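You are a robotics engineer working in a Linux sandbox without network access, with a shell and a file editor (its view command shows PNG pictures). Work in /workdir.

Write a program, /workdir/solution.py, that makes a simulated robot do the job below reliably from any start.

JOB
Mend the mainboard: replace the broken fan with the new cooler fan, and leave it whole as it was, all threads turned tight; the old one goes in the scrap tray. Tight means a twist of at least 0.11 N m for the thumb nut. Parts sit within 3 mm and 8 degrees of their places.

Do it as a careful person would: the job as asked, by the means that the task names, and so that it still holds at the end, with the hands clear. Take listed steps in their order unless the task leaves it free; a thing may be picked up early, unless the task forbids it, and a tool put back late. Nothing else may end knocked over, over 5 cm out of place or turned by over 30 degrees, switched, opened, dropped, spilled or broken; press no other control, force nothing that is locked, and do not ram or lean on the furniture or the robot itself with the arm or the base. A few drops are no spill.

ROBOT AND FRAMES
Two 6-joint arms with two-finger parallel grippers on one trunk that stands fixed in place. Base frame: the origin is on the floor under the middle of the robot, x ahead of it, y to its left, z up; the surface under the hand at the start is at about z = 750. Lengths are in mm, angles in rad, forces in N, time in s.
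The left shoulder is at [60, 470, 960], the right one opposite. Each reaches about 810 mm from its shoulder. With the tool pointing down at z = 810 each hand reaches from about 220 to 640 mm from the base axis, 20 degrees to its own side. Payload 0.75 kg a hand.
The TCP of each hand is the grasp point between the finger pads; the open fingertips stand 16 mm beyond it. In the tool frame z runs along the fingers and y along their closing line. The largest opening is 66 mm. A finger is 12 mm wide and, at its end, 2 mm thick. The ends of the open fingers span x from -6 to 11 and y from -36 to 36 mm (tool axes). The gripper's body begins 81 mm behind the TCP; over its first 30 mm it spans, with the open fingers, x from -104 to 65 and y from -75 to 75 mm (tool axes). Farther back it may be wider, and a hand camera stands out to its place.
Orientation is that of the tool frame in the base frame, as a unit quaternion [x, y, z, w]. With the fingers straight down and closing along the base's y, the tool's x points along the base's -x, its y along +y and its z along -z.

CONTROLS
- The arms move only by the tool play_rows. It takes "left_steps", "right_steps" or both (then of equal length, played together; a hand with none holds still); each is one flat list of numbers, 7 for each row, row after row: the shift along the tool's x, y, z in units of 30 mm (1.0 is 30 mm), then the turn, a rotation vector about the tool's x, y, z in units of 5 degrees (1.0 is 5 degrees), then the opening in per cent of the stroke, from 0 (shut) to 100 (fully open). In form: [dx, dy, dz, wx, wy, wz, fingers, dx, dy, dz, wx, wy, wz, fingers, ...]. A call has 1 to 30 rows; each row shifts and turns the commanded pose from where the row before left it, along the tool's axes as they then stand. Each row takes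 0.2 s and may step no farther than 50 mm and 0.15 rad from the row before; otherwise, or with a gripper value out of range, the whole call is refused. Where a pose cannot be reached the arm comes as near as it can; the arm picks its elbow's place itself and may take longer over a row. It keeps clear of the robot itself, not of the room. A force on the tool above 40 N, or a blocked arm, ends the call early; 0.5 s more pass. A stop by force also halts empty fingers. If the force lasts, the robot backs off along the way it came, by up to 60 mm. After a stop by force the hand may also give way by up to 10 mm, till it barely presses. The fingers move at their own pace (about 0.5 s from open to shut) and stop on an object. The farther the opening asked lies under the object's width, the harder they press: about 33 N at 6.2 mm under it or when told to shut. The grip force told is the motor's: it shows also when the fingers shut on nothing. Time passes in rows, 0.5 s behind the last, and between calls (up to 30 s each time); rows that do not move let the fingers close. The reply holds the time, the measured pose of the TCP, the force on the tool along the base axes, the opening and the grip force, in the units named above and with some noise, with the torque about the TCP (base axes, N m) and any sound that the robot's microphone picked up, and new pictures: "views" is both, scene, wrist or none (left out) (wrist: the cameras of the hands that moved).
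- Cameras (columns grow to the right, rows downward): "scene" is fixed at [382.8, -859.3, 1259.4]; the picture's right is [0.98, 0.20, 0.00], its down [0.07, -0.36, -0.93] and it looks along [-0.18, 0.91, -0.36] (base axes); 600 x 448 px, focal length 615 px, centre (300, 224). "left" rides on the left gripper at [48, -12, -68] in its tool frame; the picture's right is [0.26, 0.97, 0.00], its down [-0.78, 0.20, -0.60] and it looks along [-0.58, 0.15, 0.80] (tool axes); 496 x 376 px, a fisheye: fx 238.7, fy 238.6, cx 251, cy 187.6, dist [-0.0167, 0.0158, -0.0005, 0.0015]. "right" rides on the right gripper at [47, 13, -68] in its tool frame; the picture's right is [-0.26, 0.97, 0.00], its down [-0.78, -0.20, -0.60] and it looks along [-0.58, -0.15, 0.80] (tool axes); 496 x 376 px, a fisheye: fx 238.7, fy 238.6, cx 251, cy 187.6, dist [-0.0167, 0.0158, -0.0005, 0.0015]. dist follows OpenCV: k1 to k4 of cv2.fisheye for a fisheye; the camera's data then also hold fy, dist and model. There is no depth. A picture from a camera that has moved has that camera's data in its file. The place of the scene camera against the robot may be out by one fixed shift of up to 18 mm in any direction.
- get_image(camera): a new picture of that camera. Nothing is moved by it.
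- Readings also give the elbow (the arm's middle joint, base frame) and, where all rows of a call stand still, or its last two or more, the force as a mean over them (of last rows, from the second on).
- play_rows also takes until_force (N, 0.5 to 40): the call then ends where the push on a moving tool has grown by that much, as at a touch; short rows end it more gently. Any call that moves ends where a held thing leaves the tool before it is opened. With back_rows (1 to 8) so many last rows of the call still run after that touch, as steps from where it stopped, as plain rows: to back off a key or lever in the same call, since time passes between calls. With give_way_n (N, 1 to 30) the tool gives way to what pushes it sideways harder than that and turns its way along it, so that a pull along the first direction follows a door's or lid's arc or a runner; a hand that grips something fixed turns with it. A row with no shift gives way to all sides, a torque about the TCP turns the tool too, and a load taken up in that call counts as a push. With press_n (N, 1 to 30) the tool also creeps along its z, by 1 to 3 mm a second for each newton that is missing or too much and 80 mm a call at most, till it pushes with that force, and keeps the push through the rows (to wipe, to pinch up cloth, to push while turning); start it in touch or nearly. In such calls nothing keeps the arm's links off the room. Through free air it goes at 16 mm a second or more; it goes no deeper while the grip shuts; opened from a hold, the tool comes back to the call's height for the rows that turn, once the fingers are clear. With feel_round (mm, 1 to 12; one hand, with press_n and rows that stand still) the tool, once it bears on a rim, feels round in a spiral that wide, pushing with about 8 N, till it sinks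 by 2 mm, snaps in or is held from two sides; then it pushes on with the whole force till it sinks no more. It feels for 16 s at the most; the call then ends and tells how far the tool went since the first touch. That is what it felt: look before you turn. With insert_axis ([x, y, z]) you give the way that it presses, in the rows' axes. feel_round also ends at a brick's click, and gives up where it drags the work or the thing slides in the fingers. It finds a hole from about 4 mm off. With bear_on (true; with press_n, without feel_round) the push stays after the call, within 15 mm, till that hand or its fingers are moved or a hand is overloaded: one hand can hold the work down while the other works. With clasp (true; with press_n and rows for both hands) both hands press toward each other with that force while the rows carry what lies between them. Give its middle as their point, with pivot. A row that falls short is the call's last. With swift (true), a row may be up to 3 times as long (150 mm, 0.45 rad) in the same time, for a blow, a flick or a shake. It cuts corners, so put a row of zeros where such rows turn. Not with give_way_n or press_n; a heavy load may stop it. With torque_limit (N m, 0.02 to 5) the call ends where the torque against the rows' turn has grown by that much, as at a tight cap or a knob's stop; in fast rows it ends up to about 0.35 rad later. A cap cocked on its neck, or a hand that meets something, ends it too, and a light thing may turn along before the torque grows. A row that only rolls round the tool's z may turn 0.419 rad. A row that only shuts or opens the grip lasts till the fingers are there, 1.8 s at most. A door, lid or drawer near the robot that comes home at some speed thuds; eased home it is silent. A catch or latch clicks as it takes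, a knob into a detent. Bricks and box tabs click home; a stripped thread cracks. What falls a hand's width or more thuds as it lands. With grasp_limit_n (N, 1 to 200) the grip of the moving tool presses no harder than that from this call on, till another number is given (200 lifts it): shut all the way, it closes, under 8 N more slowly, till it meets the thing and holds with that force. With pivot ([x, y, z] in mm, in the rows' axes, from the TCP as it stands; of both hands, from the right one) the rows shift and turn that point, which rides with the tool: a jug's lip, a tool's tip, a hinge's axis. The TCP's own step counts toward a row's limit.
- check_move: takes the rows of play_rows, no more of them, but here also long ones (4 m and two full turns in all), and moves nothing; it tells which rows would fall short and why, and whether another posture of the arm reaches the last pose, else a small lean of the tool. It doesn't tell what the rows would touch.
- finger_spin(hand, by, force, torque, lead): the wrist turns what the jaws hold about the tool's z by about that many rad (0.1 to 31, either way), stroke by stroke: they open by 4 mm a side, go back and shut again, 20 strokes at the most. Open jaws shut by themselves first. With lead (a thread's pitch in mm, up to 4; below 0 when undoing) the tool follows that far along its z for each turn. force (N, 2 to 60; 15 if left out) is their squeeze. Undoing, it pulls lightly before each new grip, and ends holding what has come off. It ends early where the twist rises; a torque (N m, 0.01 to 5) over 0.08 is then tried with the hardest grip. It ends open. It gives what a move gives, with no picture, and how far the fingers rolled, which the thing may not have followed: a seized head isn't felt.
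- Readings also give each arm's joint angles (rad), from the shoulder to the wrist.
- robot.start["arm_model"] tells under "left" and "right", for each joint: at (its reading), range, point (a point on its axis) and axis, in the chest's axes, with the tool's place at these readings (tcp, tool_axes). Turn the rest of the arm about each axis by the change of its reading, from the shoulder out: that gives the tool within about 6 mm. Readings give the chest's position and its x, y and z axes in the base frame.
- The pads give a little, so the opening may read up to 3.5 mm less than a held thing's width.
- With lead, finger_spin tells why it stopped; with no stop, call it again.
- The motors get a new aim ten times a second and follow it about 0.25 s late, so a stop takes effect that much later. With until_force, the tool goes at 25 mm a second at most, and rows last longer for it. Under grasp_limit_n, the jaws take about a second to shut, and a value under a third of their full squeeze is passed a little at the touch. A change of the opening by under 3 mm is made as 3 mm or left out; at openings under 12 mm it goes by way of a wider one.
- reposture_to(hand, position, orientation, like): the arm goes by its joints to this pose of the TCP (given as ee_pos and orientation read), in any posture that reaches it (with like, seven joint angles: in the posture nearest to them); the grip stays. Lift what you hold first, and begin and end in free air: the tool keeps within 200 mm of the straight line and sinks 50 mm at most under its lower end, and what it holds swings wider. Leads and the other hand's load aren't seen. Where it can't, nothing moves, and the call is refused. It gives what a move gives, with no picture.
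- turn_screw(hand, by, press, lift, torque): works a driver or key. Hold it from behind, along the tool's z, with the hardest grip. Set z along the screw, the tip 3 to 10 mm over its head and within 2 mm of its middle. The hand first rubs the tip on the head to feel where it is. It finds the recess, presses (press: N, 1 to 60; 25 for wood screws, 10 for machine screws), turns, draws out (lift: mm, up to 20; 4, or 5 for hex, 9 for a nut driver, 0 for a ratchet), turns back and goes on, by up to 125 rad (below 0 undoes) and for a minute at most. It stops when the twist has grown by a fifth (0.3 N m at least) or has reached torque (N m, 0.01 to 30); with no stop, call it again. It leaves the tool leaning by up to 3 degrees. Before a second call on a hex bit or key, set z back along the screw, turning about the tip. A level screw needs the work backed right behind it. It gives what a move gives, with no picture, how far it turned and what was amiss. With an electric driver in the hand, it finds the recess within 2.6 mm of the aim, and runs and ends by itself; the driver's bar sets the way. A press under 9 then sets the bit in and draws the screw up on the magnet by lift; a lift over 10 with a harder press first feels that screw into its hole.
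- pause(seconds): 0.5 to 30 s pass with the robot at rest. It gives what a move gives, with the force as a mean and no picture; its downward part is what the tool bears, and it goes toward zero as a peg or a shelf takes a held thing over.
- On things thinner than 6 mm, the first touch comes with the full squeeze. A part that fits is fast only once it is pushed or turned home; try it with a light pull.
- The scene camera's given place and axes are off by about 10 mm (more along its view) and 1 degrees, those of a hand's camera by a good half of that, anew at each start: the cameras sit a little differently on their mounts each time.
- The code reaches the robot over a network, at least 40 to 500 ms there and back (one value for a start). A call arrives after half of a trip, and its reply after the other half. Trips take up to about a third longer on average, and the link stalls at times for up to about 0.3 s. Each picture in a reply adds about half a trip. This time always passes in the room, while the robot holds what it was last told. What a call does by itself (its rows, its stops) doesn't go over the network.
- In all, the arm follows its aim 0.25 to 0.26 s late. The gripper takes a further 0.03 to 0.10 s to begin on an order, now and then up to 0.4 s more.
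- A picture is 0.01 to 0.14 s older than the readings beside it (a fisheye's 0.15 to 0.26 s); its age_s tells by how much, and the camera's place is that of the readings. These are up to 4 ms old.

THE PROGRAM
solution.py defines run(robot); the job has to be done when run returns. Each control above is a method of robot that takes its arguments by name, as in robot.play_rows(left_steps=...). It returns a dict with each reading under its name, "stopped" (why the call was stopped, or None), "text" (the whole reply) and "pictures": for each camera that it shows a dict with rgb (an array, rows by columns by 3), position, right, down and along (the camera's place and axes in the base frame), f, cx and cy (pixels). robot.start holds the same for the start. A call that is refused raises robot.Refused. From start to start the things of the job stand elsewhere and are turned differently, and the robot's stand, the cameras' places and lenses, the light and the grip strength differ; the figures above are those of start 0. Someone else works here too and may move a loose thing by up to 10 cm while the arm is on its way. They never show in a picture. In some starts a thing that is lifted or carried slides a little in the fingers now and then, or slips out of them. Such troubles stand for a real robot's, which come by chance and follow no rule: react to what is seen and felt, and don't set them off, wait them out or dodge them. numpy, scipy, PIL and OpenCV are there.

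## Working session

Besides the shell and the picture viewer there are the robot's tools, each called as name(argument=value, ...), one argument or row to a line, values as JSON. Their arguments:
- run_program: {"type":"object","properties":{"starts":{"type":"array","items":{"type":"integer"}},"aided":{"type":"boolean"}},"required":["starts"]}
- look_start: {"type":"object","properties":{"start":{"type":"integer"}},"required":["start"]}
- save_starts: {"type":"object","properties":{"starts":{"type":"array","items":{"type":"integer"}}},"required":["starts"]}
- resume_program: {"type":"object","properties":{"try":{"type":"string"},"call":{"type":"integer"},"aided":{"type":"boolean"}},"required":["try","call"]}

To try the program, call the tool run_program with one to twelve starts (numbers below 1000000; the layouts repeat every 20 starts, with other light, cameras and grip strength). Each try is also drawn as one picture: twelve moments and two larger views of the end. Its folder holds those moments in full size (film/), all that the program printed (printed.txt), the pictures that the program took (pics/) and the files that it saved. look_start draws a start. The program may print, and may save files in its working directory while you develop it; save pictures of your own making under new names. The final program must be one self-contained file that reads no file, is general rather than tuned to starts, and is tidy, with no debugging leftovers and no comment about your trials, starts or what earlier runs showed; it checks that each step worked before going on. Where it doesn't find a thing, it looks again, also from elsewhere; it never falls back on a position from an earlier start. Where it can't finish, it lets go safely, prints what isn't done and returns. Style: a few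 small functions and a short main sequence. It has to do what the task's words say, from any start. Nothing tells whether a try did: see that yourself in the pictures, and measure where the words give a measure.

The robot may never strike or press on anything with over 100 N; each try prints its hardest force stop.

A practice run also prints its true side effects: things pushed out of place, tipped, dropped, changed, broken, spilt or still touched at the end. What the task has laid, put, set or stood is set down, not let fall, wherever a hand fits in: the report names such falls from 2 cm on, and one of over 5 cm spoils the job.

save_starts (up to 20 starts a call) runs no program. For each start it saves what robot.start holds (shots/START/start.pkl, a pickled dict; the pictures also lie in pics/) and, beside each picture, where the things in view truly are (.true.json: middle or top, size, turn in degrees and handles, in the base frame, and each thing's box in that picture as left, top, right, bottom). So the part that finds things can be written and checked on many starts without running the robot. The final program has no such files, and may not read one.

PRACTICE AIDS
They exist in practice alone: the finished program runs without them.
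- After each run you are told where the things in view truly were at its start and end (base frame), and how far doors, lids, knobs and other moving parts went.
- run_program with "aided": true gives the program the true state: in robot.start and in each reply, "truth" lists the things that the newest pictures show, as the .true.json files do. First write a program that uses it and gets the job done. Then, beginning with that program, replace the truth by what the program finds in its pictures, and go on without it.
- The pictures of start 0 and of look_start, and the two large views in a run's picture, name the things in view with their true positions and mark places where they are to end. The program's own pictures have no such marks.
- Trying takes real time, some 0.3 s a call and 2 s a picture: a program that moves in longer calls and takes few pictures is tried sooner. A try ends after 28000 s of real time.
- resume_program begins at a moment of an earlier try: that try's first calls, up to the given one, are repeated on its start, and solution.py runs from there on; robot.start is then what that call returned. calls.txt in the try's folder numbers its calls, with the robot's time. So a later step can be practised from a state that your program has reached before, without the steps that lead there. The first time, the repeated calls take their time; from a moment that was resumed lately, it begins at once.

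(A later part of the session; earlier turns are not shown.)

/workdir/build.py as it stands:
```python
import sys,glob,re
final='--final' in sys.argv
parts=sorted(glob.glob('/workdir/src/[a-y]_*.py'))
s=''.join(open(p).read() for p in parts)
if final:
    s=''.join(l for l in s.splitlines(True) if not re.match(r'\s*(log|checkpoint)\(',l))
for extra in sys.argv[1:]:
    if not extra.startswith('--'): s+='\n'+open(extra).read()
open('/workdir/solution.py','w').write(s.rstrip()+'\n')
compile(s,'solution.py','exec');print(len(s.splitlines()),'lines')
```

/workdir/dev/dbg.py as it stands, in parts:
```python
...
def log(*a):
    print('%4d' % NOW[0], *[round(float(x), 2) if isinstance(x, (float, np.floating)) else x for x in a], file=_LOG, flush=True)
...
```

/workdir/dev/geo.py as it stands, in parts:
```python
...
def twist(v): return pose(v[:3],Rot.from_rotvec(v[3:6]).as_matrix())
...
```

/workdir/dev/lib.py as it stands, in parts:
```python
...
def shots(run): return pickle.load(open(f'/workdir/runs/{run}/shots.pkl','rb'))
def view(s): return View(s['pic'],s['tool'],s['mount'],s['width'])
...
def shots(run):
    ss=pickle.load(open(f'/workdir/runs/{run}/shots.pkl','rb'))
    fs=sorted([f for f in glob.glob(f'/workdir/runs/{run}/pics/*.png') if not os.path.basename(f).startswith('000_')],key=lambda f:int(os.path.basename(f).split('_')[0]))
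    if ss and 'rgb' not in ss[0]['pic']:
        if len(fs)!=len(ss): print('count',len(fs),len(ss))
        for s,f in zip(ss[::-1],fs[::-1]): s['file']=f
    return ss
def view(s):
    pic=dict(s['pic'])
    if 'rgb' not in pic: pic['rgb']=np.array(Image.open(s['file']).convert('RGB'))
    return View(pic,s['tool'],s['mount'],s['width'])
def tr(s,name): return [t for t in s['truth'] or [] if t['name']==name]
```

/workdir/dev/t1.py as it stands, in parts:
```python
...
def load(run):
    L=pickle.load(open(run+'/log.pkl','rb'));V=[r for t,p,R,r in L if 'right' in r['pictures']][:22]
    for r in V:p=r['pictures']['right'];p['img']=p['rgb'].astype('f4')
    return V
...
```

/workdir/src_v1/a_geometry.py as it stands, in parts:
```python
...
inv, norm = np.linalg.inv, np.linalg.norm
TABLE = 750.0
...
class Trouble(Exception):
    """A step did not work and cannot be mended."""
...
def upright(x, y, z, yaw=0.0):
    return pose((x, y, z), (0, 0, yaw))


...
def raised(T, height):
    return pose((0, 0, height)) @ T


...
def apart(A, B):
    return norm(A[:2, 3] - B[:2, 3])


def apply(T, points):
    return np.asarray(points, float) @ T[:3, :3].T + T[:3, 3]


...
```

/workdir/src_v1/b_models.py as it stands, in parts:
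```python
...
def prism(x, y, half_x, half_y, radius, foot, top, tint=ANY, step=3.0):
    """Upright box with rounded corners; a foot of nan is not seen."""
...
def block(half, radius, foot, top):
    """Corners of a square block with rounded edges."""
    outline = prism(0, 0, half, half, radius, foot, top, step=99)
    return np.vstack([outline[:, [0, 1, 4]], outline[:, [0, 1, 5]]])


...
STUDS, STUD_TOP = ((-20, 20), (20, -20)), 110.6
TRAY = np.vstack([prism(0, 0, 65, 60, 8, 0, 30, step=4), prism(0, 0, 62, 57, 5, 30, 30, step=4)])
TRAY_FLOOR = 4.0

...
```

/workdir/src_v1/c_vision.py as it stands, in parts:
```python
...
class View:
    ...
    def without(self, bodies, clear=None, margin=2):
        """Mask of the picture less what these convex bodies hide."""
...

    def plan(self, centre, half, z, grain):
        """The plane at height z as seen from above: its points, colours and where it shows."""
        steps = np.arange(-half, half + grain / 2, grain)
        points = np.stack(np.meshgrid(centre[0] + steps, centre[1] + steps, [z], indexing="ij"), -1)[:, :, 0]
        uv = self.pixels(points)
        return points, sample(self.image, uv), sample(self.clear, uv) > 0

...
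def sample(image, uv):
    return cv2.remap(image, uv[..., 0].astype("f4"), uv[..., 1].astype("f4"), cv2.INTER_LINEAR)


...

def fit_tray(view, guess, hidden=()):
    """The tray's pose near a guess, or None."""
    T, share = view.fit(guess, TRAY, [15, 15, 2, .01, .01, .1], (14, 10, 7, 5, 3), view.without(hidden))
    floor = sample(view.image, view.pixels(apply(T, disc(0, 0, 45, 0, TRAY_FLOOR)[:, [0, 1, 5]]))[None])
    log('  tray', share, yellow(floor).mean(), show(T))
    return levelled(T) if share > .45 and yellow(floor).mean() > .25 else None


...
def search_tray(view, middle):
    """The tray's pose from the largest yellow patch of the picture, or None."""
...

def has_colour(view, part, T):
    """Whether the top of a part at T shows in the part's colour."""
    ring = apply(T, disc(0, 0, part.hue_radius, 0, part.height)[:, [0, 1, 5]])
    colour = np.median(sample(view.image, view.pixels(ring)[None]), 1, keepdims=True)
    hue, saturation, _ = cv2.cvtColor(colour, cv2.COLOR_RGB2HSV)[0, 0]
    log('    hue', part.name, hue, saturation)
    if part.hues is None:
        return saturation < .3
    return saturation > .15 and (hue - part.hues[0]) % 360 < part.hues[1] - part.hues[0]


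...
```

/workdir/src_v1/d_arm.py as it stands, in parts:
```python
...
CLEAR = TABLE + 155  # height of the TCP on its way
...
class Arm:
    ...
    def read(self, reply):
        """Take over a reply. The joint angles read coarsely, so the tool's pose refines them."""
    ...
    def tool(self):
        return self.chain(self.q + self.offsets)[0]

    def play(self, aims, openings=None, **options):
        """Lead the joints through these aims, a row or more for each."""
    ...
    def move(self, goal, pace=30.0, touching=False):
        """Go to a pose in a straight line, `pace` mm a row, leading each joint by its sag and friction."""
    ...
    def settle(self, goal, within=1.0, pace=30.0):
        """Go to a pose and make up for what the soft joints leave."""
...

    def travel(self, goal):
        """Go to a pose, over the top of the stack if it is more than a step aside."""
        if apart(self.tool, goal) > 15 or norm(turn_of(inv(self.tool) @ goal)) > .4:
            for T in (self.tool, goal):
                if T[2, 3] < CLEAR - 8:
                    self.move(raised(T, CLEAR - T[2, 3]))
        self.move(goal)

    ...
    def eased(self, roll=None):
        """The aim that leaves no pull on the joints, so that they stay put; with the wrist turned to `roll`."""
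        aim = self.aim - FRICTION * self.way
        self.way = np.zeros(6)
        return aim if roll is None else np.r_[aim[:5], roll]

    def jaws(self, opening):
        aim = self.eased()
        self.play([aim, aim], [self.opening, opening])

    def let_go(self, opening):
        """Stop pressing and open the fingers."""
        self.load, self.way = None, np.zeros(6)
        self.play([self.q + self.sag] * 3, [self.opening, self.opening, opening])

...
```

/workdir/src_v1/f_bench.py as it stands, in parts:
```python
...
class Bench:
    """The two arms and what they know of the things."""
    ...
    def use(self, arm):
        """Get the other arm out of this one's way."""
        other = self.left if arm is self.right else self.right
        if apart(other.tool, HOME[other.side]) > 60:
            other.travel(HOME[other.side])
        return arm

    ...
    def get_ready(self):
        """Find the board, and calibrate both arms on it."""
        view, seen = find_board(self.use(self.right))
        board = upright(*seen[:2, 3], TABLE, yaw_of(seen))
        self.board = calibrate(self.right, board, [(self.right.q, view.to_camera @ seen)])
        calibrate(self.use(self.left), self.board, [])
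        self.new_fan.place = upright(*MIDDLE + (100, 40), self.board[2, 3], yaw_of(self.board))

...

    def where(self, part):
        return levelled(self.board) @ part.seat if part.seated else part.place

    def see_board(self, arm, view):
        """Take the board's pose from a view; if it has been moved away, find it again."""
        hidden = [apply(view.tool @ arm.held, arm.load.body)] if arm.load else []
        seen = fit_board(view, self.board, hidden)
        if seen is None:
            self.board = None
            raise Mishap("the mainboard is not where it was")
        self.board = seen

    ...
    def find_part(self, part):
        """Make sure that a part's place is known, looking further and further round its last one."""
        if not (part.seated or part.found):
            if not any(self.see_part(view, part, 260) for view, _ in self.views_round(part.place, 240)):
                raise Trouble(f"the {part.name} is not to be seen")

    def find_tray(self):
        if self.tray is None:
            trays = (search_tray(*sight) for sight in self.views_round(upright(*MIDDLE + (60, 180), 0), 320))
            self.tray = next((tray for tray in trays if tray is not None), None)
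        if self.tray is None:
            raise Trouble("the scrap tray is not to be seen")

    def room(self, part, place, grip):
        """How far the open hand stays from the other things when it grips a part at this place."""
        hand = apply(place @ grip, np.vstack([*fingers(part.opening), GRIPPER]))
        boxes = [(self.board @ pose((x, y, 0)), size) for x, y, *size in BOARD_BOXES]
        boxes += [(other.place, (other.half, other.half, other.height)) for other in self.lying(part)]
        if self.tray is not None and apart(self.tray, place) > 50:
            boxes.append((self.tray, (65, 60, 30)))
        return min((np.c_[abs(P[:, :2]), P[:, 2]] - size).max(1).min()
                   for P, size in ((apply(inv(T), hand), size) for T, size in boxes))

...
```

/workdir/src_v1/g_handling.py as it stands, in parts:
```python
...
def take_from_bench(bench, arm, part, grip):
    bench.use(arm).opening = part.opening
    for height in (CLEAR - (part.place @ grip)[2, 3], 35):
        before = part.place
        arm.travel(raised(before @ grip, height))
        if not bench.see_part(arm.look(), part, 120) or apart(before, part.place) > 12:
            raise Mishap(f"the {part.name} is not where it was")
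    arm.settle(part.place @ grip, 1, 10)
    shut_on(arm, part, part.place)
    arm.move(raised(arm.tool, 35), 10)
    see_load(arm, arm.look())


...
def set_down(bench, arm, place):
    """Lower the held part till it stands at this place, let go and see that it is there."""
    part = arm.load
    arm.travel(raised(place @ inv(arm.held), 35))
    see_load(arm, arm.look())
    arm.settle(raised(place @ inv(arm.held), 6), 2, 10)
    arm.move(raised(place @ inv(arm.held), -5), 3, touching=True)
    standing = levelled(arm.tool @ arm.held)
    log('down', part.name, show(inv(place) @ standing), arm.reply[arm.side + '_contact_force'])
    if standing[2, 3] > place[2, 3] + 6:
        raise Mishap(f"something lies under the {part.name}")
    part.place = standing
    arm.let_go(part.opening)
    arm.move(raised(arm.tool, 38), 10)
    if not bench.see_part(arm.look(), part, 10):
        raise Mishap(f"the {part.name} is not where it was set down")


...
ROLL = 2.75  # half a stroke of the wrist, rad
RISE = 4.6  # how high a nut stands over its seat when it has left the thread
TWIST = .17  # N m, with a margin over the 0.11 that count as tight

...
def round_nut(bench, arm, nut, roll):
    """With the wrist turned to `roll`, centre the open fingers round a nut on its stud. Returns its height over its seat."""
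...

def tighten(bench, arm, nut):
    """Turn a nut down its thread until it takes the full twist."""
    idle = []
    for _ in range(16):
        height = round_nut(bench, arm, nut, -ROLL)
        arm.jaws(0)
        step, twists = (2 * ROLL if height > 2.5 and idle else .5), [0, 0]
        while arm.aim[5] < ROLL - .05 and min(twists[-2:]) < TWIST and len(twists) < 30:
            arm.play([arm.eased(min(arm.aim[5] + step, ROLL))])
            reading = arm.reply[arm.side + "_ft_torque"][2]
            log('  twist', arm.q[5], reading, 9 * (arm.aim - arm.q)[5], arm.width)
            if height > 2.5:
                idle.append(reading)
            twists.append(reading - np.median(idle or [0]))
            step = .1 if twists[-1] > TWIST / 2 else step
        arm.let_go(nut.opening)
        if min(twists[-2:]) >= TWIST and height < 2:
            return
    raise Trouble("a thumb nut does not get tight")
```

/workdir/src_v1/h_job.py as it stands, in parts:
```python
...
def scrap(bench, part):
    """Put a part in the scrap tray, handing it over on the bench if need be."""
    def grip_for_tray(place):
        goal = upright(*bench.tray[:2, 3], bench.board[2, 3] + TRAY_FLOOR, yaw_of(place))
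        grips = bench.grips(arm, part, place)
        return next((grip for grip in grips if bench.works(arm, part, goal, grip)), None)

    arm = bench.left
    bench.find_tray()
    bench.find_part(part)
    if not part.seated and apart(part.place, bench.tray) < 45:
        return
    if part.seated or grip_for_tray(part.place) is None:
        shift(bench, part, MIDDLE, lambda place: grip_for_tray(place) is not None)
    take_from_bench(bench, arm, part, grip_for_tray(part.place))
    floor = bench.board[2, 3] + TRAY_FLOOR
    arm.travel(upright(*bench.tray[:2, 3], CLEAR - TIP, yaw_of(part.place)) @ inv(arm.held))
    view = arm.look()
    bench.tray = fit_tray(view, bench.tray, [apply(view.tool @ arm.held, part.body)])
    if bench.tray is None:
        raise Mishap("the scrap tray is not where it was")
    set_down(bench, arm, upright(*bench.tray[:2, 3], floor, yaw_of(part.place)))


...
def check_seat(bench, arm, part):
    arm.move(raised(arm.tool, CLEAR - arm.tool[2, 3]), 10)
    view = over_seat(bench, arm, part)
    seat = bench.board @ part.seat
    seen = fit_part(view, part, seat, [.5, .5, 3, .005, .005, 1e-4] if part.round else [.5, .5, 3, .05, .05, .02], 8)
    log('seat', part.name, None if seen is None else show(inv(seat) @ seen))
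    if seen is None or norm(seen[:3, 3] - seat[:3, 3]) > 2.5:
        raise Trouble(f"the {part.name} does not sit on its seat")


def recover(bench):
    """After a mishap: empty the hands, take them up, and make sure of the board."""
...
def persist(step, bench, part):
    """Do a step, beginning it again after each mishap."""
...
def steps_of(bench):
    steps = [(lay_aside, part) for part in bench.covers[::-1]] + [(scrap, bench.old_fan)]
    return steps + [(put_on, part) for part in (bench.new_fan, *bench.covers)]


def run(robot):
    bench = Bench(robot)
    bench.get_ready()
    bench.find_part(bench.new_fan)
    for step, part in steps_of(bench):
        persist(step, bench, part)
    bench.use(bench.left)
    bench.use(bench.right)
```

View /workdir/v/z.png

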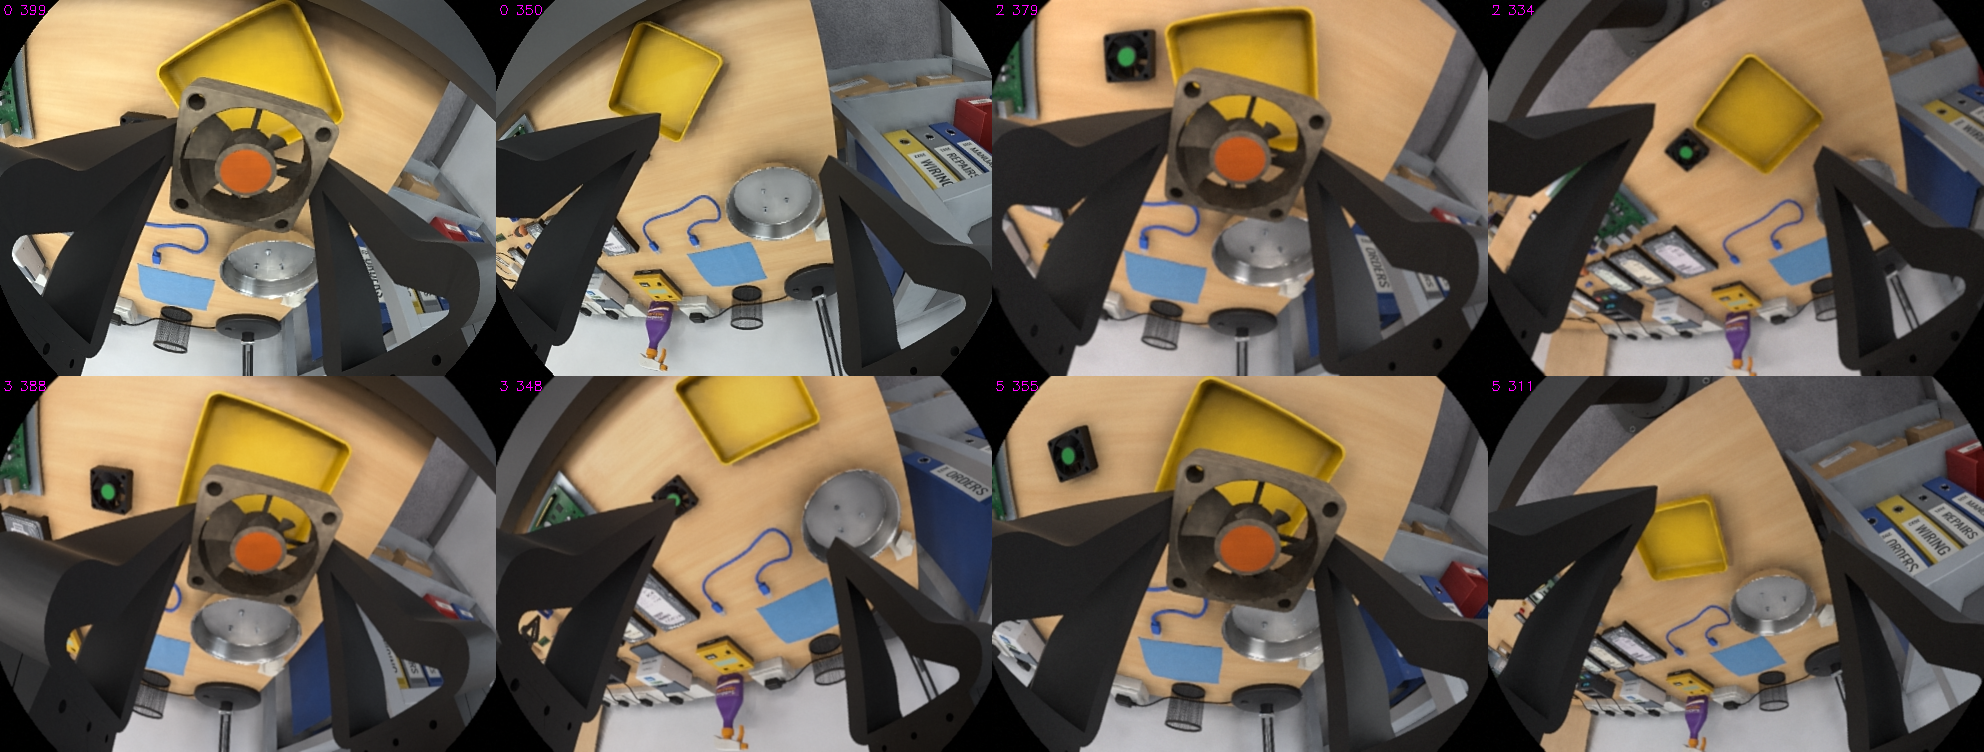

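```bash
cd /workdir && python3 - <<'EOF'
import json
for s in range(20):
    th={t['name']:t for c in('scene','left','right') for t in json.load(open(f'shots/{s}/pics/000_{c}.true.json'))['things']}
    print(s,{k:(v.get('size'),v.get('yaw')) for k,v in th.items() if 'scrap' in k or 'cooler' in k or 'mainboard' in k})
print(th['scrap'])
EOF
```

```text
0 {'mainboard': ([200.0, 190.0, 111.0], -90.0), 'cooler fan': ([50.0, 50.0, 15.0], -86.0), 'scrap': ([124.0, 114.0], 133.0)}
1 {'mainboard': ([200.0, 190.0, 111.0], -95.0), 'cooler fan': ([50.0, 50.0, 15.0], -86.0), 'scrap': ([124.0, 114.0], -92.0), 'scrap tray': ([130.0, 120.0, 30.0], -92.0)}
2 {'mainboard': ([200.0, 190.0, 111.0], -89.0), 'cooler fan': ([50.0, 50.0, 15.0], -80.0), 'scrap': ([124.0, 114.0], -158.0), 'scrap tray': ([130.0, 120.0, 30.0], -158.0)}
3 {'mainboard': ([200.0, 190.0, 111.0], -86.0), 'cooler fan': ([50.0, 50.0, 15.0], -87.0), 'scrap': ([124.0, 114.0], -92.0), 'scrap tray': ([130.0, 120.0, 30.0], -92.0)}
4 {'mainboard': ([200.0, 190.0, 111.0], -108.0), 'cooler fan': ([50.0, 50.0, 15.0], -87.0), 'scrap': ([124.0, 114.0], 124.0), 'scrap tray': ([130.0, 120.0, 30.0], 124.0)}
5 {'mainboard': ([200.0, 190.0, 111.0], -96.0), 'cooler fan': ([50.0, 50.0, 15.0], -76.0), 'scrap': ([124.0, 114.0], 71.0), 'scrap tray': ([130.0, 120.0, 30.0], 71.0)}
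6 {'mainboard': ([200.0, 190.0, 111.0], -76.0), 'cooler fan': ([50.0, 50.0, 15.0], -80.0), 'scrap': ([124.0, 114.0], 82.0), 'scrap tray': ([130.0, 120.0, 30.0], 82.0)}
7 {'mainboard': ([200.0, 190.0, 111.0], -83.0), 'cooler fan': ([50.0, 50.0, 15.0], -79.0), 'scrap': ([124.0, 114.0], -92.0), 'scrap tray': ([130.0, 120.0, 30.0], -92.0)}
8 {'mainboard': ([200.0, 190.0, 111.0], -107.0), 'cooler fan': ([50.0, 50.0, 15.0], -82.0), 'scrap': ([124.0, 114.0], -167.0), 'scrap tray': ([130.0, 120.0, 30.0], -167.0)}
9 {'mainboard': ([200.0, 190.0, 111.0], -96.0), 'cooler fan': ([50.0, 50.0, 15.0], -85.0), 'scrap': ([124.0, 114.0], -92.0), 'scrap tray': ([130.0, 120.0, 30.0], -92.0)}
10 {'mainboard': ([200.0, 190.0, 111.0], -88.0), 'cooler fan': ([50.0, 50.0, 15.0], -83.0), 'scrap': ([124.0, 114.0], -92.0), 'scrap tray': ([130.0, 120.0, 30.0], -92.0)}
11 {'mainboard': ([200.0, 190.0, 111.0], -81.0), 'cooler fan': ([50.0, 50.0, 15.0], -81.0), 'scrap': ([124.0, 114.0], -92.0), 'scrap tray': ([130.0, 120.0, 30.0], -92.0)}
12 {'mainboard': ([200.0, 190.0, 111.0], -89.0), 'cooler fan': ([50.0, 50.0, 15.0], -79.0), 'scrap': ([124.0, 114.0], -92.0), 'scrap tray': ([130.0, 120.0, 30.0], -92.0)}
13 {'mainboard': ([200.0, 190.0, 111.0], -89.0), 'cooler fan': ([50.0, 50.0, 15.0], -78.0), 'scrap': ([124.0, 114.0], -92.0), 'scrap tray': ([130.0, 120.0, 30.0], -92.0)}
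14 {'mainboard': ([200.0, 190.0, 111.0], -103.0), 'cooler fan': ([50.0, 50.0, 15.0], -82.0), 'scrap': ([124.0, 114.0], -172.0), 'scrap tray': ([130.0, 120.0, 30.0], -172.0)}
15 {'mainboard': ([200.0, 190.0, 111.0], -87.0), 'cooler fan': ([50.0, 50.0, 15.0], -89.0), 'scrap': ([124.0, 114.0], -2.0), 'scrap tray': ([130.0, 120.0, 30.0], -2.0)}
16 {'mainboard': ([200.0, 190.0, 111.0], -102.0), 'cooler fan': ([50.0, 50.0, 15.0], -82.0), 'scrap': ([124.0, 114.0], -49.0), 'scrap tray': ([130.0, 120.0, 30.0], -49.0)}
17 {'mainboard': ([200.0, 190.0, 111.0], -84.0), 'cooler fan': ([50.0, 50.0, 15.0], -86.0), 'scrap': ([124.0, 114.0], -92.0), 'scrap tray': ([130.0, 120.0, 30.0], -92.0)}
18 {'mainboard': ([200.0, 190.0, 111.0], -79.0), 'cooler fan': ([50.0, 50.0, 15.0], -82.0), 'scrap': ([124.0, 114.0], -92.0), 'scrap tray': ([130.0, 120.0, 30.0], -92.0)}
19 {'mainboard': ([200.0, 190.0, 111.0], -86.0), 'cooler fan': ([50.0, 50.0, 15.0], -85.0), 'scrap': ([124.0, 114.0], -92.0), 'scrap tray': ([130.0, 120.0, 30.0], -92.0)}
{'name': 'scrap', 'top': [390.0, 135.0, 754.0], 'size': [124.0, 114.0], 'yaw': -92.0}
```

```bash
cd /workdir && for s in 1 2 3 4 5; do awk '/put_on thumb nut/{f=1} f' runs/019_start$s/log.txt | awk '/=====/{printf "\n== "} /nut at/{printf "|%s| ",$4} /twist/{printf "%s:%s/%s ",$3,$4,$5}' | awk 'NF{n=NF; s=""; for(i=n-19;i<=n;i++) s=s" "$i; print s}'; done
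```

```text
 1.25:-0.03/0.0 1.75:0.06/0.05 2.24:0.04/0.09 2.75:-0.02/-0.0 |1.12| -2.25:0.0/0.05 -1.75:0.06/0.02 -1.25:0.01/0.04 -0.75:0.03/0.06 -0.25:0.05/0.02 0.25:0.06/0.04 0.75:-0.02/0.03 1.25:0.06/0.02 1.74:0.04/0.09 2.24:0.13/0.11 2.34:0.2/0.14 2.43:0.19/0.19 2.53:0.19/0.17 2.63:0.26/0.22 2.73:0.28/0.22
 2.74:0.0/0.06 |1.3| -2.25:-0.02/0.03 -1.75:0.01/0.06 -1.25:-0.02/0.05 -0.75:0.0/0.04 -0.26:-0.02/0.06 0.25:0.02/-0.01 0.75:0.03/0.02 1.25:-0.03/0.01 1.75:-0.03/0.01 2.25:-0.04/0.05 2.75:0.01/0.03 |0.88| -2.25:0.0/0.03 -1.76:0.01/0.06 -1.26:0.07/0.11 -0.77:0.12/0.17 -0.67:0.16/0.19 -0.57:0.18/0.16
 2.74:0.05/0.04 |0.89| -2.26:0.02/0.04 -1.75:0.03/0.0 -1.26:0.01/0.03 -0.76:0.02/0.02 -0.26:0.06/0.08 0.24:0.08/0.09 0.74:-0.01/0.01 1.23:0.1/0.11 1.74:-0.01/0.05 2.22:0.18/0.2 2.33:0.18/0.17 2.43:0.16/0.16 2.52:0.2/0.21 2.62:0.18/0.24 2.72:0.24/0.28 |0.46| -2.29:0.32/0.36 -2.17:0.24/0.22
 1.24:0.04/0.11 1.74:0.05/0.12 2.24:0.04/0.1 2.74:-0.02/0.06 |1.53| -2.25:-0.04/0.07 -1.76:-0.08/0.1 -1.25:-0.03/0.06 -0.76:-0.01/0.08 -0.25:-0.01/0.06 0.24:0.03/0.1 0.74:-0.01/0.1 1.24:0.05/0.1 1.74:0.04/0.12 2.24:0.06/0.16 2.72:0.24/0.28 |0.93| -2.28:0.22/0.3 -2.18:0.29/0.3 -2.09:0.3/0.36
 -1.25:-0.02/-0.02 -0.76:0.05/0.0 -0.25:0.06/-0.03 0.24:0.02/0.03 0.74:0.01/-0.01 1.24:0.1/0.03 1.34:0.04/0.0 1.44:0.04/0.04 1.54:0.02/0.01 1.64:0.04/0.02 1.74:0.04/0.02 1.84:0.07/0.08 1.94:0.06/0.05 2.04:0.06/0.07 2.13:0.11/0.09 2.23:0.15/0.11 2.33:0.18/0.13 2.43:0.17/0.12 2.53:0.2/0.16 2.62:0.19/0.19
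 0.75:-0.03/0.04 1.26:-0.03/0.01 1.75:-0.02/0.04 2.25:0.02/0.08 2.75:0.01/0.04 |0.94| -2.26:0.05/0.11 -1.75:-0.03/0.03 -1.25:-0.06/0.08 -0.75:-0.02/0.06 -0.25:-0.03/0.02 0.25:-0.04/0.03 0.74:0.04/0.09 1.25:0.0/0.07 1.74:0.08/0.11 2.24:0.1/0.15 2.73:0.19/0.18 |0.23| -2.28:0.2/0.23 -2.19:0.25/0.28
 -0.24:0.07/0.01 0.25:0.05/0.02 0.75:0.07/0.02 1.25:0.08/0.07 1.75:0.07/0.08 2.25:0.04/0.07 2.74:0.07/0.05 |0.63| -2.27:0.15/0.18 -2.17:0.14/0.14 -2.07:0.16/0.16 -1.97:0.17/0.16 -1.88:0.18/0.2 -1.78:0.17/0.24 -1.68:0.2/0.23 -1.57:0.17/0.17 -1.47:0.12/0.12 -1.37:0.12/0.13 -1.28:0.22/0.23 -1.18:0.28/0.25
 0.74:-0.02/0.05 1.24:0.0/0.06 1.74:0.07/0.09 2.23:0.01/0.12 2.74:0.06/0.09 |1.38| -2.27:-0.02/0.06 -1.78:0.02/0.11 -1.28:0.06/0.11 -0.77:-0.03/0.08 -0.28:0.01/0.1 0.22:0.07/0.14 0.72:0.01/0.12 1.22:-0.02/0.12 1.72:-0.02/0.13 2.22:0.06/0.16 2.7:0.13/0.28 |0.72| -2.29:0.24/0.26 -2.19:0.37/0.33
 0.74:0.06/0.05 1.24:0.03/0.01 1.74:0.03/0.01 2.24:0.0/0.04 2.74:0.02/0.05 |0.89| -2.25:-0.01/-0.01 -1.75:0.03/0.01 -1.25:0.01/-0.0 -0.75:0.01/-0.01 -0.25:0.01/-0.02 0.25:0.04/-0.0 0.75:0.06/0.02 1.24:0.08/0.07 1.74:0.09/0.11 2.24:0.09/0.11 2.73:0.15/0.22 |0.26| -2.28:0.22/0.22 -2.19:0.35/0.32
 |1.45| -2.26:0.02/0.07 -1.76:0.04/0.1 -1.26:-0.02/0.09 -0.77:0.04/0.12 -0.26:-0.02/0.03 0.24:0.01/0.09 0.74:0.03/0.07 1.24:0.03/0.1 1.74:0.07/0.1 2.23:0.05/0.11 2.73:0.05/0.12 |0.81| -2.26:0.03/0.04 -1.76:0.02/0.08 -1.27:0.08/0.19 -0.77:0.12/0.17 -0.67:0.14/0.2 -0.58:0.21/0.27 -0.48:0.22/0.24
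```

```bash
cd /workdir && cat > dev/rep.py <<'EOF'
import sys,re,glob,numpy as np
for d in sorted(sum([glob.glob('/workdir/runs/'+a+'*') for a in sys.argv[1:]],[])):
    L=open(d+'/log.txt').read().splitlines();print('---',d.split('/')[-1],L[-1][:5]);tag='';first=False;out=[]
    slides=0;lo={};step=''
    for l in L:
        w=l.split()
        if w[1]=='look': tag=w[2];first=True;call=w[3]
        if w[1]=='=====': step=' '.join(w[2:-2])
        if w[1] in('MISHAP','WORDS','dropped','TROUBLE'): out.append(l[:150])
        m=re.match(r'\s*\d+\s+fit (\D+) (\S+) (\S+) (\d+) (.*)',l)
        if m:
            if m[5]!='None':
                x=np.array(m[5].strip('[]').split(),float);lo[m[1]]=min(lo.get(m[1],1),float(m[3]))
                if (abs(x[:3]).max()>3 or abs(x[3:]).max()>4): out.append(f'{w[0]} big {tag} {call} {m[1]} {m[3]} {x}')
            else: out.append(f'{w[0]} nofit {tag} {call} {m[1]}')
        if w[1]=='slide' and w[2]!='0' and int(w[2])>=3: out.append(f'{w[0]} caught {step} {l[5:90]}')
        if w[1]=='settled' and w[2]=='11':
            x=np.array(l[l.index('[')+1:-1].split(),float)
            if np.linalg.norm(x)>1.6: out.append(l)
    print('\n'.join(out[:40]));print({k[:8]:v for k,v in lo.items()},'pecks',sum(' peck ' in l for l in L),'lineups',sum('line_up<slide' in l for l in L),'board',min(float(l.split()[2]) for l in L if l.split()[1]=='board'))
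EOF
python3 dev/rep.py 019 | grep -v "scrap tray"
```

```text
--- 019_start0  873 
140 nofit look_at<views_round 45 cooler fan
140 nofit look_at<views_round 45 cooler fan
140 nofit look_at<views_round 45 cooler fan
 722 MISHAP the broken fan is not where it was call 385
816 big take_from_bench<put_on 443 cooler fan 0.66 [ 1.62 -0.18 -4.19 -0.12 -0.18 -2.08]
 816 MISHAP the cooler fan is not where it was call 443
{'cooler f': 0.63, 'thumb nu': 0.7, 'spacer': 0.61, 'grille': 0.76, 'dust fil': 0.86, 'air duct': 0.85, 'broken f': 0.75} pecks 0 lineups 1 board 0.74
--- 019_start1 1433 
134 big look_at<views_round 42 cooler fan 0.74 [ 1.32 -2.5  -6.27 -0.07 -0.08  2.2 ]
 515   settled 11 [-1.52 -0.54 -0.07]
 603   settled 11 [0.98 0.83 2.51]
747 big take_from_bench<shift 367 cooler fan 0.9 [-2.31  0.4   4.21 -0.37 -0.23 -0.14]
{'cooler f': 0.72, 'thumb nu': 0.74, 'spacer': 0.68, 'grille': 0.79, 'dust fil': 0.88, 'air duct': 0.85, 'broken f': 0.75} pecks 2 lineups 6 board 0.77
--- 019_start2 1749 
116 big look_at<views_round 40 cooler fan 0.65 [ 1.98 -0.16 -6.35 -0.07 -0.29  1.61]
363 big round_nut<unscrew 186 thumb nut 0.86 [-0.18 -0.36  3.11 -0.01 -0.01 -0.  ]
 441   settled 11 [-0.76 -0.97 -1.71]
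 645 MISHAP the broken fan is not where it was call 364
1117 MISHAP the cooler fan is not where it was call 651
1205 caught put_on air duct   slide 3 [ 0.25  0.59 33.09  0.39 -0.09 -0.05] [-3.0, -3.4, 11.3]
1206 caught put_on air duct   slide 4 [-0.18  0.32 33.2   0.33  0.12  0.71] [-0.1, 0.5, 10.4]
{'cooler f': 0.65, 'thumb nu': 0.69, 'spacer': 0.57, 'grille': 0.78, 'dust fil': 0.86, 'air duct': 0.81, 'broken f': 0.71} pecks 2 lineups 7 board 0.76
--- 019_start3 1508 
 584   settled 11 [-1.27 -1.82 -1.18]
846 big take_from_bench<put_on 456 cooler fan 0.83 [-1.26  0.57  4.16 -0.04 -0.36  0.12]
1046 MISHAP the spacer is not where it was call 593
{'cooler f': 0.63, 'thumb nu': 0.72, 'spacer': 0.61, 'grille': 0.69, 'dust fil': 0.84, 'air duct': 0.82, 'broken f': 0.74} pecks 2 lineups 6 board 0.77
--- 019_start4 1449 
805 big take_from_bench<put_on 401 cooler fan 0.7 [ 0.53  0.12 -3.75 -0.02 -0.1   1.05]
{'cooler f': 0.7, 'thumb nu': 0.7, 'spacer': 0.63, 'grille': 0.74, 'dust fil': 0.84, 'air duct': 0.87, 'broken f': 0.74} pecks 2 lineups 6 board 0.78
--- 019_start5 1413 
397 big round_nut<unscrew 181 thumb nut 0.86 [-0.15 -0.19  3.03  0.02 -0.03 -0.  ]
 718   settled 11 [ 0.91 -0.75  4.23]
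 802 MISHAP the air duct is not where it was call 422
851 caught put_on air duct   slide 3 [-0.41 -0.62 43.43 -0.43  0.33  0.48] [2.6, 0.7, 2.0]
{'cooler f': 0.72, 'thumb nu': 0.71, 'spacer': 0.65, 'grille': 0.78, 'dust fil': 0.78, 'air duct': 0.78, 'broken f': 0.79} pecks 2 lineups 6 board 0.72
```

```bash
cd /workdir && for s in 0 1 2 3 4 5; do awk '/put_on/{exit} 1' runs/019_start$s/log.txt | awk '/=====/{printf "\n%s ",$1} /nut at/{printf "%s ",$4}' | awk 'NF>2'; done; grep -h "down " runs/019_start[135]/log.txt | cut -c1-120; grep -h "seat " runs/019_start[1-5]/log.txt | grep -v look | grep -v nut| cut -c6-100
```

```text
150 0.4 0.58 1.32 1.87 2.37 2.9 3.63 3.83 3.89 4.4 
290 0.19 0.84 1.55 1.97 2.73 3.09 3.73 4.31 4.26 4.49 
134 1.22 0.94 1.6 2.15 2.78 3.49 3.96 4.53 4.95 
265 0.83 1.17 2.0 2.5 3.05 3.67 4.04 5.01 5.06 
116 0.67 1.08 1.63 2.17 3.1 3.58 4.15 4.45 4.39 
251 0.69 1.32 1.87 2.33 3.09 3.73 4.32 4.62 5.41 
126 -0.11 0.41 1.08 1.5 2.26 2.78 3.44 3.35 3.75 4.46 
286 0.54 0.37 0.96 1.73 2.32 2.92 3.67 3.69 3.64 4.68 
125 0.4 0.76 1.32 1.95 2.68 3.21 3.58 3.96 4.13 4.52 
284 0.58 0.87 1.52 1.99 2.79 3.37 3.8 4.37 5.11 
143 1.46 1.08 1.98 2.51 3.07 3.7 4.24 4.31 4.29 
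278 0.92 1.24 1.66 2.33 2.9 3.6 4.09 4.39 5.33 
 261 down thumb nut [ 0.91 -0.34 -0.11  0.    0.   -0.23] [-4.5, -3.5, 22.7]
 402 down thumb nut [ 2.76  0.49 -1.46  0.    0.   -0.48] [-2.8, -5.4, 23.7]
 442 down spacer [ 0.75 -0.16 -1.52  0.    0.   -0.23] [-3.5, -1.9, 23.3]
 484 down spacer [ 1.19  0.64 -1.35  0.    0.    0.22] [-1.4, -0.6, 19.5]
 533 down grille [ 0.61 -0.09 -2.11  0.    0.    0.2 ] [-0.4, -0.1, 20.2]
 571 down dust filter [-0.47  0.5  -0.99  0.    0.   -0.29] [-1.4, -1.9, 16.7]
 622 down air duct [ 0.04  1.22 -1.35  0.    0.   -0.91] [-4.8, -2.2, 18.4]
 678 down broken fan [ 2.64  0.67 -0.48  0.    0.    0.27] [3.2, 5.3, 12.8]
 722 down broken fan [-0.41 -1.03 -4.67  0.    0.    0.06] [1.2, -2.0, 5.2]
 768 down cooler fan [ 0.92  2.53 -0.13  0.    0.   -0.55] [-2.8, -8.0, 7.0]
 283 down thumb nut [ 2.27 -0.11 -1.14  0.    0.    0.32] [-2.8, -3.9, 22.8]
 431 down thumb nut [ 1.8  -1.41 -0.59  0.    0.   -0.23] [-0.9, -3.5, 24.0]
 471 down spacer [ 0.96  0.34 -1.28  0.    0.   -0.31] [-2.5, -3.0, 22.9]
 508 down spacer [-1.58  0.19 -1.97  0.    0.   -0.31] [-6.5, -3.5, 23.3]
 554 down grille [-0.31 -1.18 -1.62  0.    0.   -0.07] [-5.1, -2.5, 26.7]
 601 down dust filter [-2.02 -0.86 -0.31  0.    0.   -0.21] [-7.5, -3.4, 25.5]
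 640 down air duct [-1.   -0.13 -1.37  0.    0.    0.28] [-3.6, 0.8, 21.9]
 686 down broken fan [ 3.01  1.69 -1.44  0.    0.    0.15] [-2.3, -6.9, 6.8]
 742 down broken fan [ 1.24 -1.67 -0.    0.    0.    0.15] [-0.2, -1.0, 11.8]
 782 down broken fan [ 0.16 -1.16 -1.17  0.    0.   -0.02] [-1.5, -0.2, 17.3]
 830 down cooler fan [ 1.26 -0.37 -1.57  0.    0.   -0.53] [-1.8, -6.5, 7.7]
 274 down thumb nut [-1.24  1.29 -1.2   0.    0.   -0.9 ] [-5.4, -0.1, 21.2]
 412 down thumb nut [ 0.71 -0.13 -0.94  0.    0.    0.97] [-6.9, 0.6, 23.9]
 447 down spacer [ 0.23  0.48 -2.88  0.    0.   -0.01] [-0.4, -0.5, 15.2]
 483 down spacer [ 0.7   0.78 -2.57  0.    0.    0.18] [-2.9, 0.8, 16.9]
 520 down grille [ 0.85  0.54 -2.59  0.    0.   -1.02] [-1.0, -0.7, 15.4]
 564 down dust filter [-1.34  0.75 -1.86  0.    0.    0.55] [-1.9, 0.0, 13.4]
 599 down air duct [ 0.3   2.49 -2.11  0.    0.   -0.12] [0.9, 0.2, 14.0]
 655 down broken fan [ 1.86  2.82 -1.07  0.    0.   -0.51] [0.9, 2.1, 9.8]
 720 down broken fan [ 0.38 -0.6  -1.02  0.    0.   -0.2 ] [-7.7, 9.6, 8.3]
seat cooler fan [ 0.64 -0.23 -1.52  0.64 -0.14 -0.1 ]
seat air duct [-0.23 -0.47 -0.51 -0.62 -0.28  0.04]
seat dust filter [ 0.21 -0.09 -0.27  0.02 -0.16  0.3 ]
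seat grille [-0.08  0.02  0.71 -0.43  2.8  -1.21]
seat spacer [-0.15 -0.54  0.72 -0.12  0.63  0.  ]
seat spacer [-0.13  0.7   0.18 -0.04 -0.03 -0.  ]
seat cooler fan [ 0.45 -0.15 -0.64  1.47 -0.39  0.5 ]
seat air duct [ 0.65 -0.   -0.67  0.41 -1.62  0.57]
seat dust filter [ 0.02  0.05  0.4  -1.03  0.4  -0.43]
seat grille [ 0.42  0.06 -0.34 -0.93  1.17 -0.77]
seat spacer [ 0.23  0.19  1.82 -0.   -0.18  0.  ]
seat spacer [-0.07 -0.17  1.44  0.   -0.03 -0.  ]
seat cooler fan [ 0.59 -0.02 -1.97  1.79  0.17 -0.19]
seat air duct [ 0.67  0.19 -1.21  0.07 -1.24 -0.24]
seat dust filter [-0.2  -0.45  0.16 -0.2   0.14  0.15]
seat grille [-0.5  -0.21  0.37 -1.67  1.6  -0.78]
seat spacer [-0.52  0.23  0.57  0.24 -0.36 -0.01]
seat spacer [-0.08  0.25  1.08 -0.01 -0.05 -0.  ]
seat cooler fan [ 0.43 -0.27 -1.53  1.07 -0.63  0.3 ]
seat air duct [ 0.54 -0.62 -0.98  0.75 -1.04  0.26]
seat dust filter [-0.28 -0.24 -0.18 -0.49  0.04  0.  ]
seat grille [-0.1   0.1  -0.36  0.26  0.81 -0.84]
seat spacer [-0.72 -0.23  0.96 -0.12  0.49  0.  ]
seat spacer [-0.5   0.05  0.22 -0.01 -0.06 -0.  ]
seat cooler fan [ 0.78 -0.64 -1.03 -0.54 -0.57  0.17]
seat air duct [ 0.85 -0.16 -0.95  0.27 -1.23  0.39]
seat dust filter [ 0.44 -0.05  0.36 -1.12  0.56 -0.01]
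seat grille [ 0.67 -0.02 -0.27 -1.02  0.43 -0.36]
seat spacer [-0.13 -0.39  0.11  0.01 -0.03 -0.  ]
seat spacer [-0.15  0.24 -0.05  0.01 -0.03 -0.  ]
```

```bash
cd /workdir && python3 - <<'EOF'
import re
def sub(p,a,b):
    s=open(p).read(); assert s.count(a)==1,(p,a,s.count(a)); open(p,'w').write(s.replace(a,b))
def cut(p,a,b,new):
    s=open(p).read(); i=s.index(a); j=s.index(b,i) if b else len(s); open(p,'w').write(s[:i]+new+s[j:])
sub('src/b_models.py','''TRAY = np.vstack([prism(0, 0, 65, 60, 8, 0, 30, step=4), prism(0, 0, 62, 57, 5, 30, 30, step=4)])
TRAY_FLOOR = 4.0''','''TRAY, TRAY_FLOOR = (65, 65, 30), 4.0  # half sizes and top of the scrap tray; height of its floor''')
cut('src/c_vision.py','def fit_tray','def has_colour','''def search_tray(view, near, hidden=()):
    """The tray's pose, where its square takes in the most yellow and the least else, or None."""
    points, colours, shown = view.plan(near, 300, TABLE + 18, 3, hidden)
    red, green, blue = np.moveaxis(colours, 2, 0)
    yellow = (blue < .45 * red) & (green > .65 * red) & (green < 1.05 * red) & (red > 50)
    votes = (shown * (2 * yellow - 1)).astype("f4")
    yaws, spots = np.radians(np.arange(-45, 45, 5)), np.arange(-96, 97, 3)
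    squares = [(spots[:, None] + 1j * spots) * np.exp(-1j * yaw) for yaw in yaws]
    squares = [(np.maximum(abs(s.real), abs(s.imag)) < TRAY[0]).astype("f4") for s in squares]
    scores = np.array([cv2.filter2D(votes, -1, square / square.sum()) for square in squares])
    k, i, j = np.unravel_index(scores.argmax(), scores.shape)
    log('  tray', scores.max(), points[i, j], np.degrees(yaws[k]))
    return upright(*points[i, j, :2], TABLE, yaws[k]) if scores.max() > (.25 if hidden else .6) else None


''')
sub('src/c_vision.py','def plan(self, centre, half, z, grain):','def plan(self, centre, half, z, grain, hidden=()):')
sub('src/c_vision.py','return points, sample(self.image, uv), sample(self.clear, uv) > 0','return points, sample(self.image, uv), sample(self.without(hidden), uv) > 0')
sub('src/f_bench.py','trays = (search_tray(*sight) for sight','trays = (search_tray(*sight) for sight')
sub('src/f_bench.py','boxes.append((self.tray, (65, 60, 30)))','boxes.append((self.tray, TRAY))')
cut('src/f_bench.py','    def where(self','    def see_board','')
sub('src/h_job.py','bench.tray = fit_tray(view, bench.tray, [apply','bench.tray = search_tray(view, bench.tray[:2, 3], [apply')
sub('src/h_job.py','if seen is None or norm(seen[:3, 3] - seat[:3, 3]) > 2.5:','if seen is None or apart(seen, seat) > 2.5 or seen[2, 3] > seat[2, 3] + 3:')
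sub('src/g_handling.py','''    for height in (CLEAR - (part.place @ grip)[2, 3], 35):
''','''    for height, leeway in ((CLEAR - (part.place @ grip)[2, 3], 22), (35, 10)):
''')
sub('src/g_handling.py','apart(before, part.place) > 12:','apart(before, part.place) > leeway:')
sub('src/g_handling.py','''    arm.settle(raised(place @ inv(arm.held), 6), 2, 10)
    arm.move(raised(place @ inv(arm.held), -5), 3, touching=True)
''','''    arm.settle(raised(place @ inv(arm.held), 9), 2, 10)
    arm.touch_down(20)
''')
sub('src/d_arm.py','''    def travel(self, goal):''','''    def touch_down(self, most):
        """Sink in small steps till the hand bears on something."""
        start, forces = self.tool, []
        for depth in np.arange(2.5, most + 1, 2.5):
            self.move(raised(start, -depth), touching=True)
            forces.append(self.reply[self.side + "_contact_force"][2])
            log('  sink', depth, start[2, 3] - self.tool[2, 3], forces[-1])
            if forces[-1] > min(forces) + 5 and self.tool[2, 3] > start[2, 3] - depth + 2:
                return

    def travel(self, goal):''')
cut('src/g_handling.py','def tighten',None,'''def tighten(bench, arm, nut):
    """Turn a nut down its thread until it takes the full twist."""
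    for _ in range(16):
        height = round_nut(bench, arm, nut, -ROLL)
        arm.jaws(0)
        step, twists = (2 * ROLL if height > 2.5 else .5), np.zeros(12)
        while arm.aim[5] < ROLL - .05 and not tight(twists):
            arm.play([arm.eased(min(arm.aim[5] + step, ROLL))] * 3)
            twists = np.r_[twists, arm.reply[arm.side + "_ft_torque"][2]]
            log('  twist', arm.q[5], twists[-1], 9 * (arm.aim - arm.q)[5], arm.width)
            step = .12 if twists[-2:].mean() > .09 else .5
        arm.let_go(nut.opening)
        if tight(twists) and height < 2.5:
            return
    raise Trouble("a thumb nut does not get tight")


def tight(twists):
    """Whether the last readings show the full twist, or as much of it as the pads will pass on."""
    return twists[-3:].mean() > TWIST + .11 or twists[-10:].mean() > TWIST + .06
''')
sub('src/g_handling.py','TWIST = .17  # N m, with a margin over the 0.11 that count as tight','TWIST = .11  # N m that count as tight')
EOF
cat > dev/u2.py <<'EOF'
exec(open('/workdir/dev/lib.py').read())
def log(*a): print(*a,end=' ')
for r in range(6):
    run=f'019_start{r}';all_=shots(run)
    T=[t for s in all_ for t in tr(s,'scrap')][0];print(r,T['top'],(T['yaw']+45)%90-45)
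    ss=[s for s in all_ if s['tag'].startswith('scrap<')][:1]+[x for x in all_ if x['tag'].endswith('views_round')][:5]
    for s in ss:
        v=view(s);t=time.time()
        search_tray(v,np.array([360,180.]),[apply(v.tool@s['held'],block(25,4,0,15))] if s['load'] else ());print(s['load'],s['side'],round(time.time()-t,2))
EOF
python3 dev/u2.py
```

```text
0 [265.0, 242.0, 754.0] 43.0
  tray 0.49973136 [261. 252. 768.] -45.0 broken fan left 0.05
  tray 0.008597529 [660.  78. 768.] -45.0 None left 0.05
  tray 3.6842955e-16 [444. 462. 768.] 14.999999999999998 None left 0.04
  tray 0.010746911 [234. 162. 768.] -45.0 None right 0.04
  tray 0.3492746 [261. 246. 768.] -45.0 None left 0.04
  tray 0.5206878 [258. 246. 768.] -45.0 None left 0.04
1 [340.0, 185.0, 754.0] -2.0
  tray 0.5434204 [354. 177. 768.] -5.0 broken fan left 0.04
  tray 0.25998935 [348. 180. 768.] -5.0 None left 0.04
  tray 0.8939967 [351. 180. 768.] 0.0 None left 0.04
2 [403.0, 200.0, 754.0] 22.0
  tray 0.4208844 [408. 201. 768.] 20.0 broken fan left 0.04
  tray 0.56846035 [417. 207. 768.] 20.0 None left 0.04
  tray 0.9541822 [411. 201. 768.] 25.0 None left 0.04
  tray 0.9573788 [411. 201. 768.] 25.0 None left 0.04
  tray 0.9573788 [411. 201. 768.] 25.0 None left 0.04
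  tray 0.9541822 [411. 201. 768.] 25.0 None left 0.04
3 [290.0, 235.0, 754.0] -2.0
  tray 0.4954715 [294. 234. 768.] -5.0 broken fan left 0.04
  tray 5.2632796e-16 [576. 477. 768.] 20.0 None left 0.04
  tray 0.73336935 [291. 237. 768.] 0.0 None left 0.04
  tray 0.7452677 [291. 237. 768.] 0.0 None left 0.05
4 [316.0, 245.0, 754.0] 34.0
  tray 0.59083647 [315. 252. 768.] 35.0 broken fan left 0.04
  tray 4.2106235e-16 [639. 408. 768.] 25.0 None left 0.04
  tray 0.84230155 [318. 246. 768.] 35.0 None left 0.04
5 [413.0, 64.0, 754.0] -19.0
  tray 0.41981888 [411.  63. 768.] -20.0 broken fan left 0.04
  tray 0.963772 [414.  66. 768.] -20.0 None left 0.04
  tray 0.7448166 [411.  66. 768.] -14.999999999999998 None left 0.04
  tray 0.34842834 [417.  51. 768.] -20.0 None right 0.04
  tray 0.86467767 [411.  69. 768.] -20.0 None left 0.04
```

```bash
cd /workdir && cat > dev/ed.py <<'EOF'
def sub(p,a,b):
    p='/workdir/src/'+p; s=open(p).read(); assert s.count(a)==1,(p,a,s.count(a)); open(p,'w').write(s.replace(a,b))
def cut(p,a,b,new):
    p='/workdir/src/'+p; s=open(p).read(); i=s.index(a); j=s.index(b,i) if b else len(s); open(p,'w').write(s[:i]+new+s[j:])
EOF
python3 - <<'EOF'
exec(open('/workdir/dev/ed.py').read())
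sub('c_vision.py','if scores.max() > (.25 if hidden else .6) else None','if scores.max() > .3 else None')
cut('h_job.py','def run(robot):',None,'''def leave(bench):
    """Empty the hands and take them out of the way."""
    for attempt in range(3):
        try:
            if attempt or bench.left.load or bench.right.load:
                recover(bench)
            for arm in (bench.left, bench.right):
                bench.use(arm)
            return
        except (Mishap, Trouble) as mishap:
            print(f"While clearing the hands: {mishap}.")


def run(robot):
    bench = Bench(robot)
    steps = steps_of(bench)
    try:
        bench.get_ready()
        bench.find_part(bench.new_fan)
        while steps:
            persist(steps[0][0], bench, steps[0][1])
            steps.pop(0)
        print("The fan is replaced and both thumb nuts are tight.")
    except (Trouble, Mishap, robot.Refused) as trouble:
        log('TROUBLE', trouble)
        print(f"Stopped: {trouble}. Not done:", ", ".join(f"{step.__name__} {part.name}" for step, part in steps))
    leave(bench)
''')
EOF
python3 build.py dev/dbg.py
```

```text
1124 lines
```

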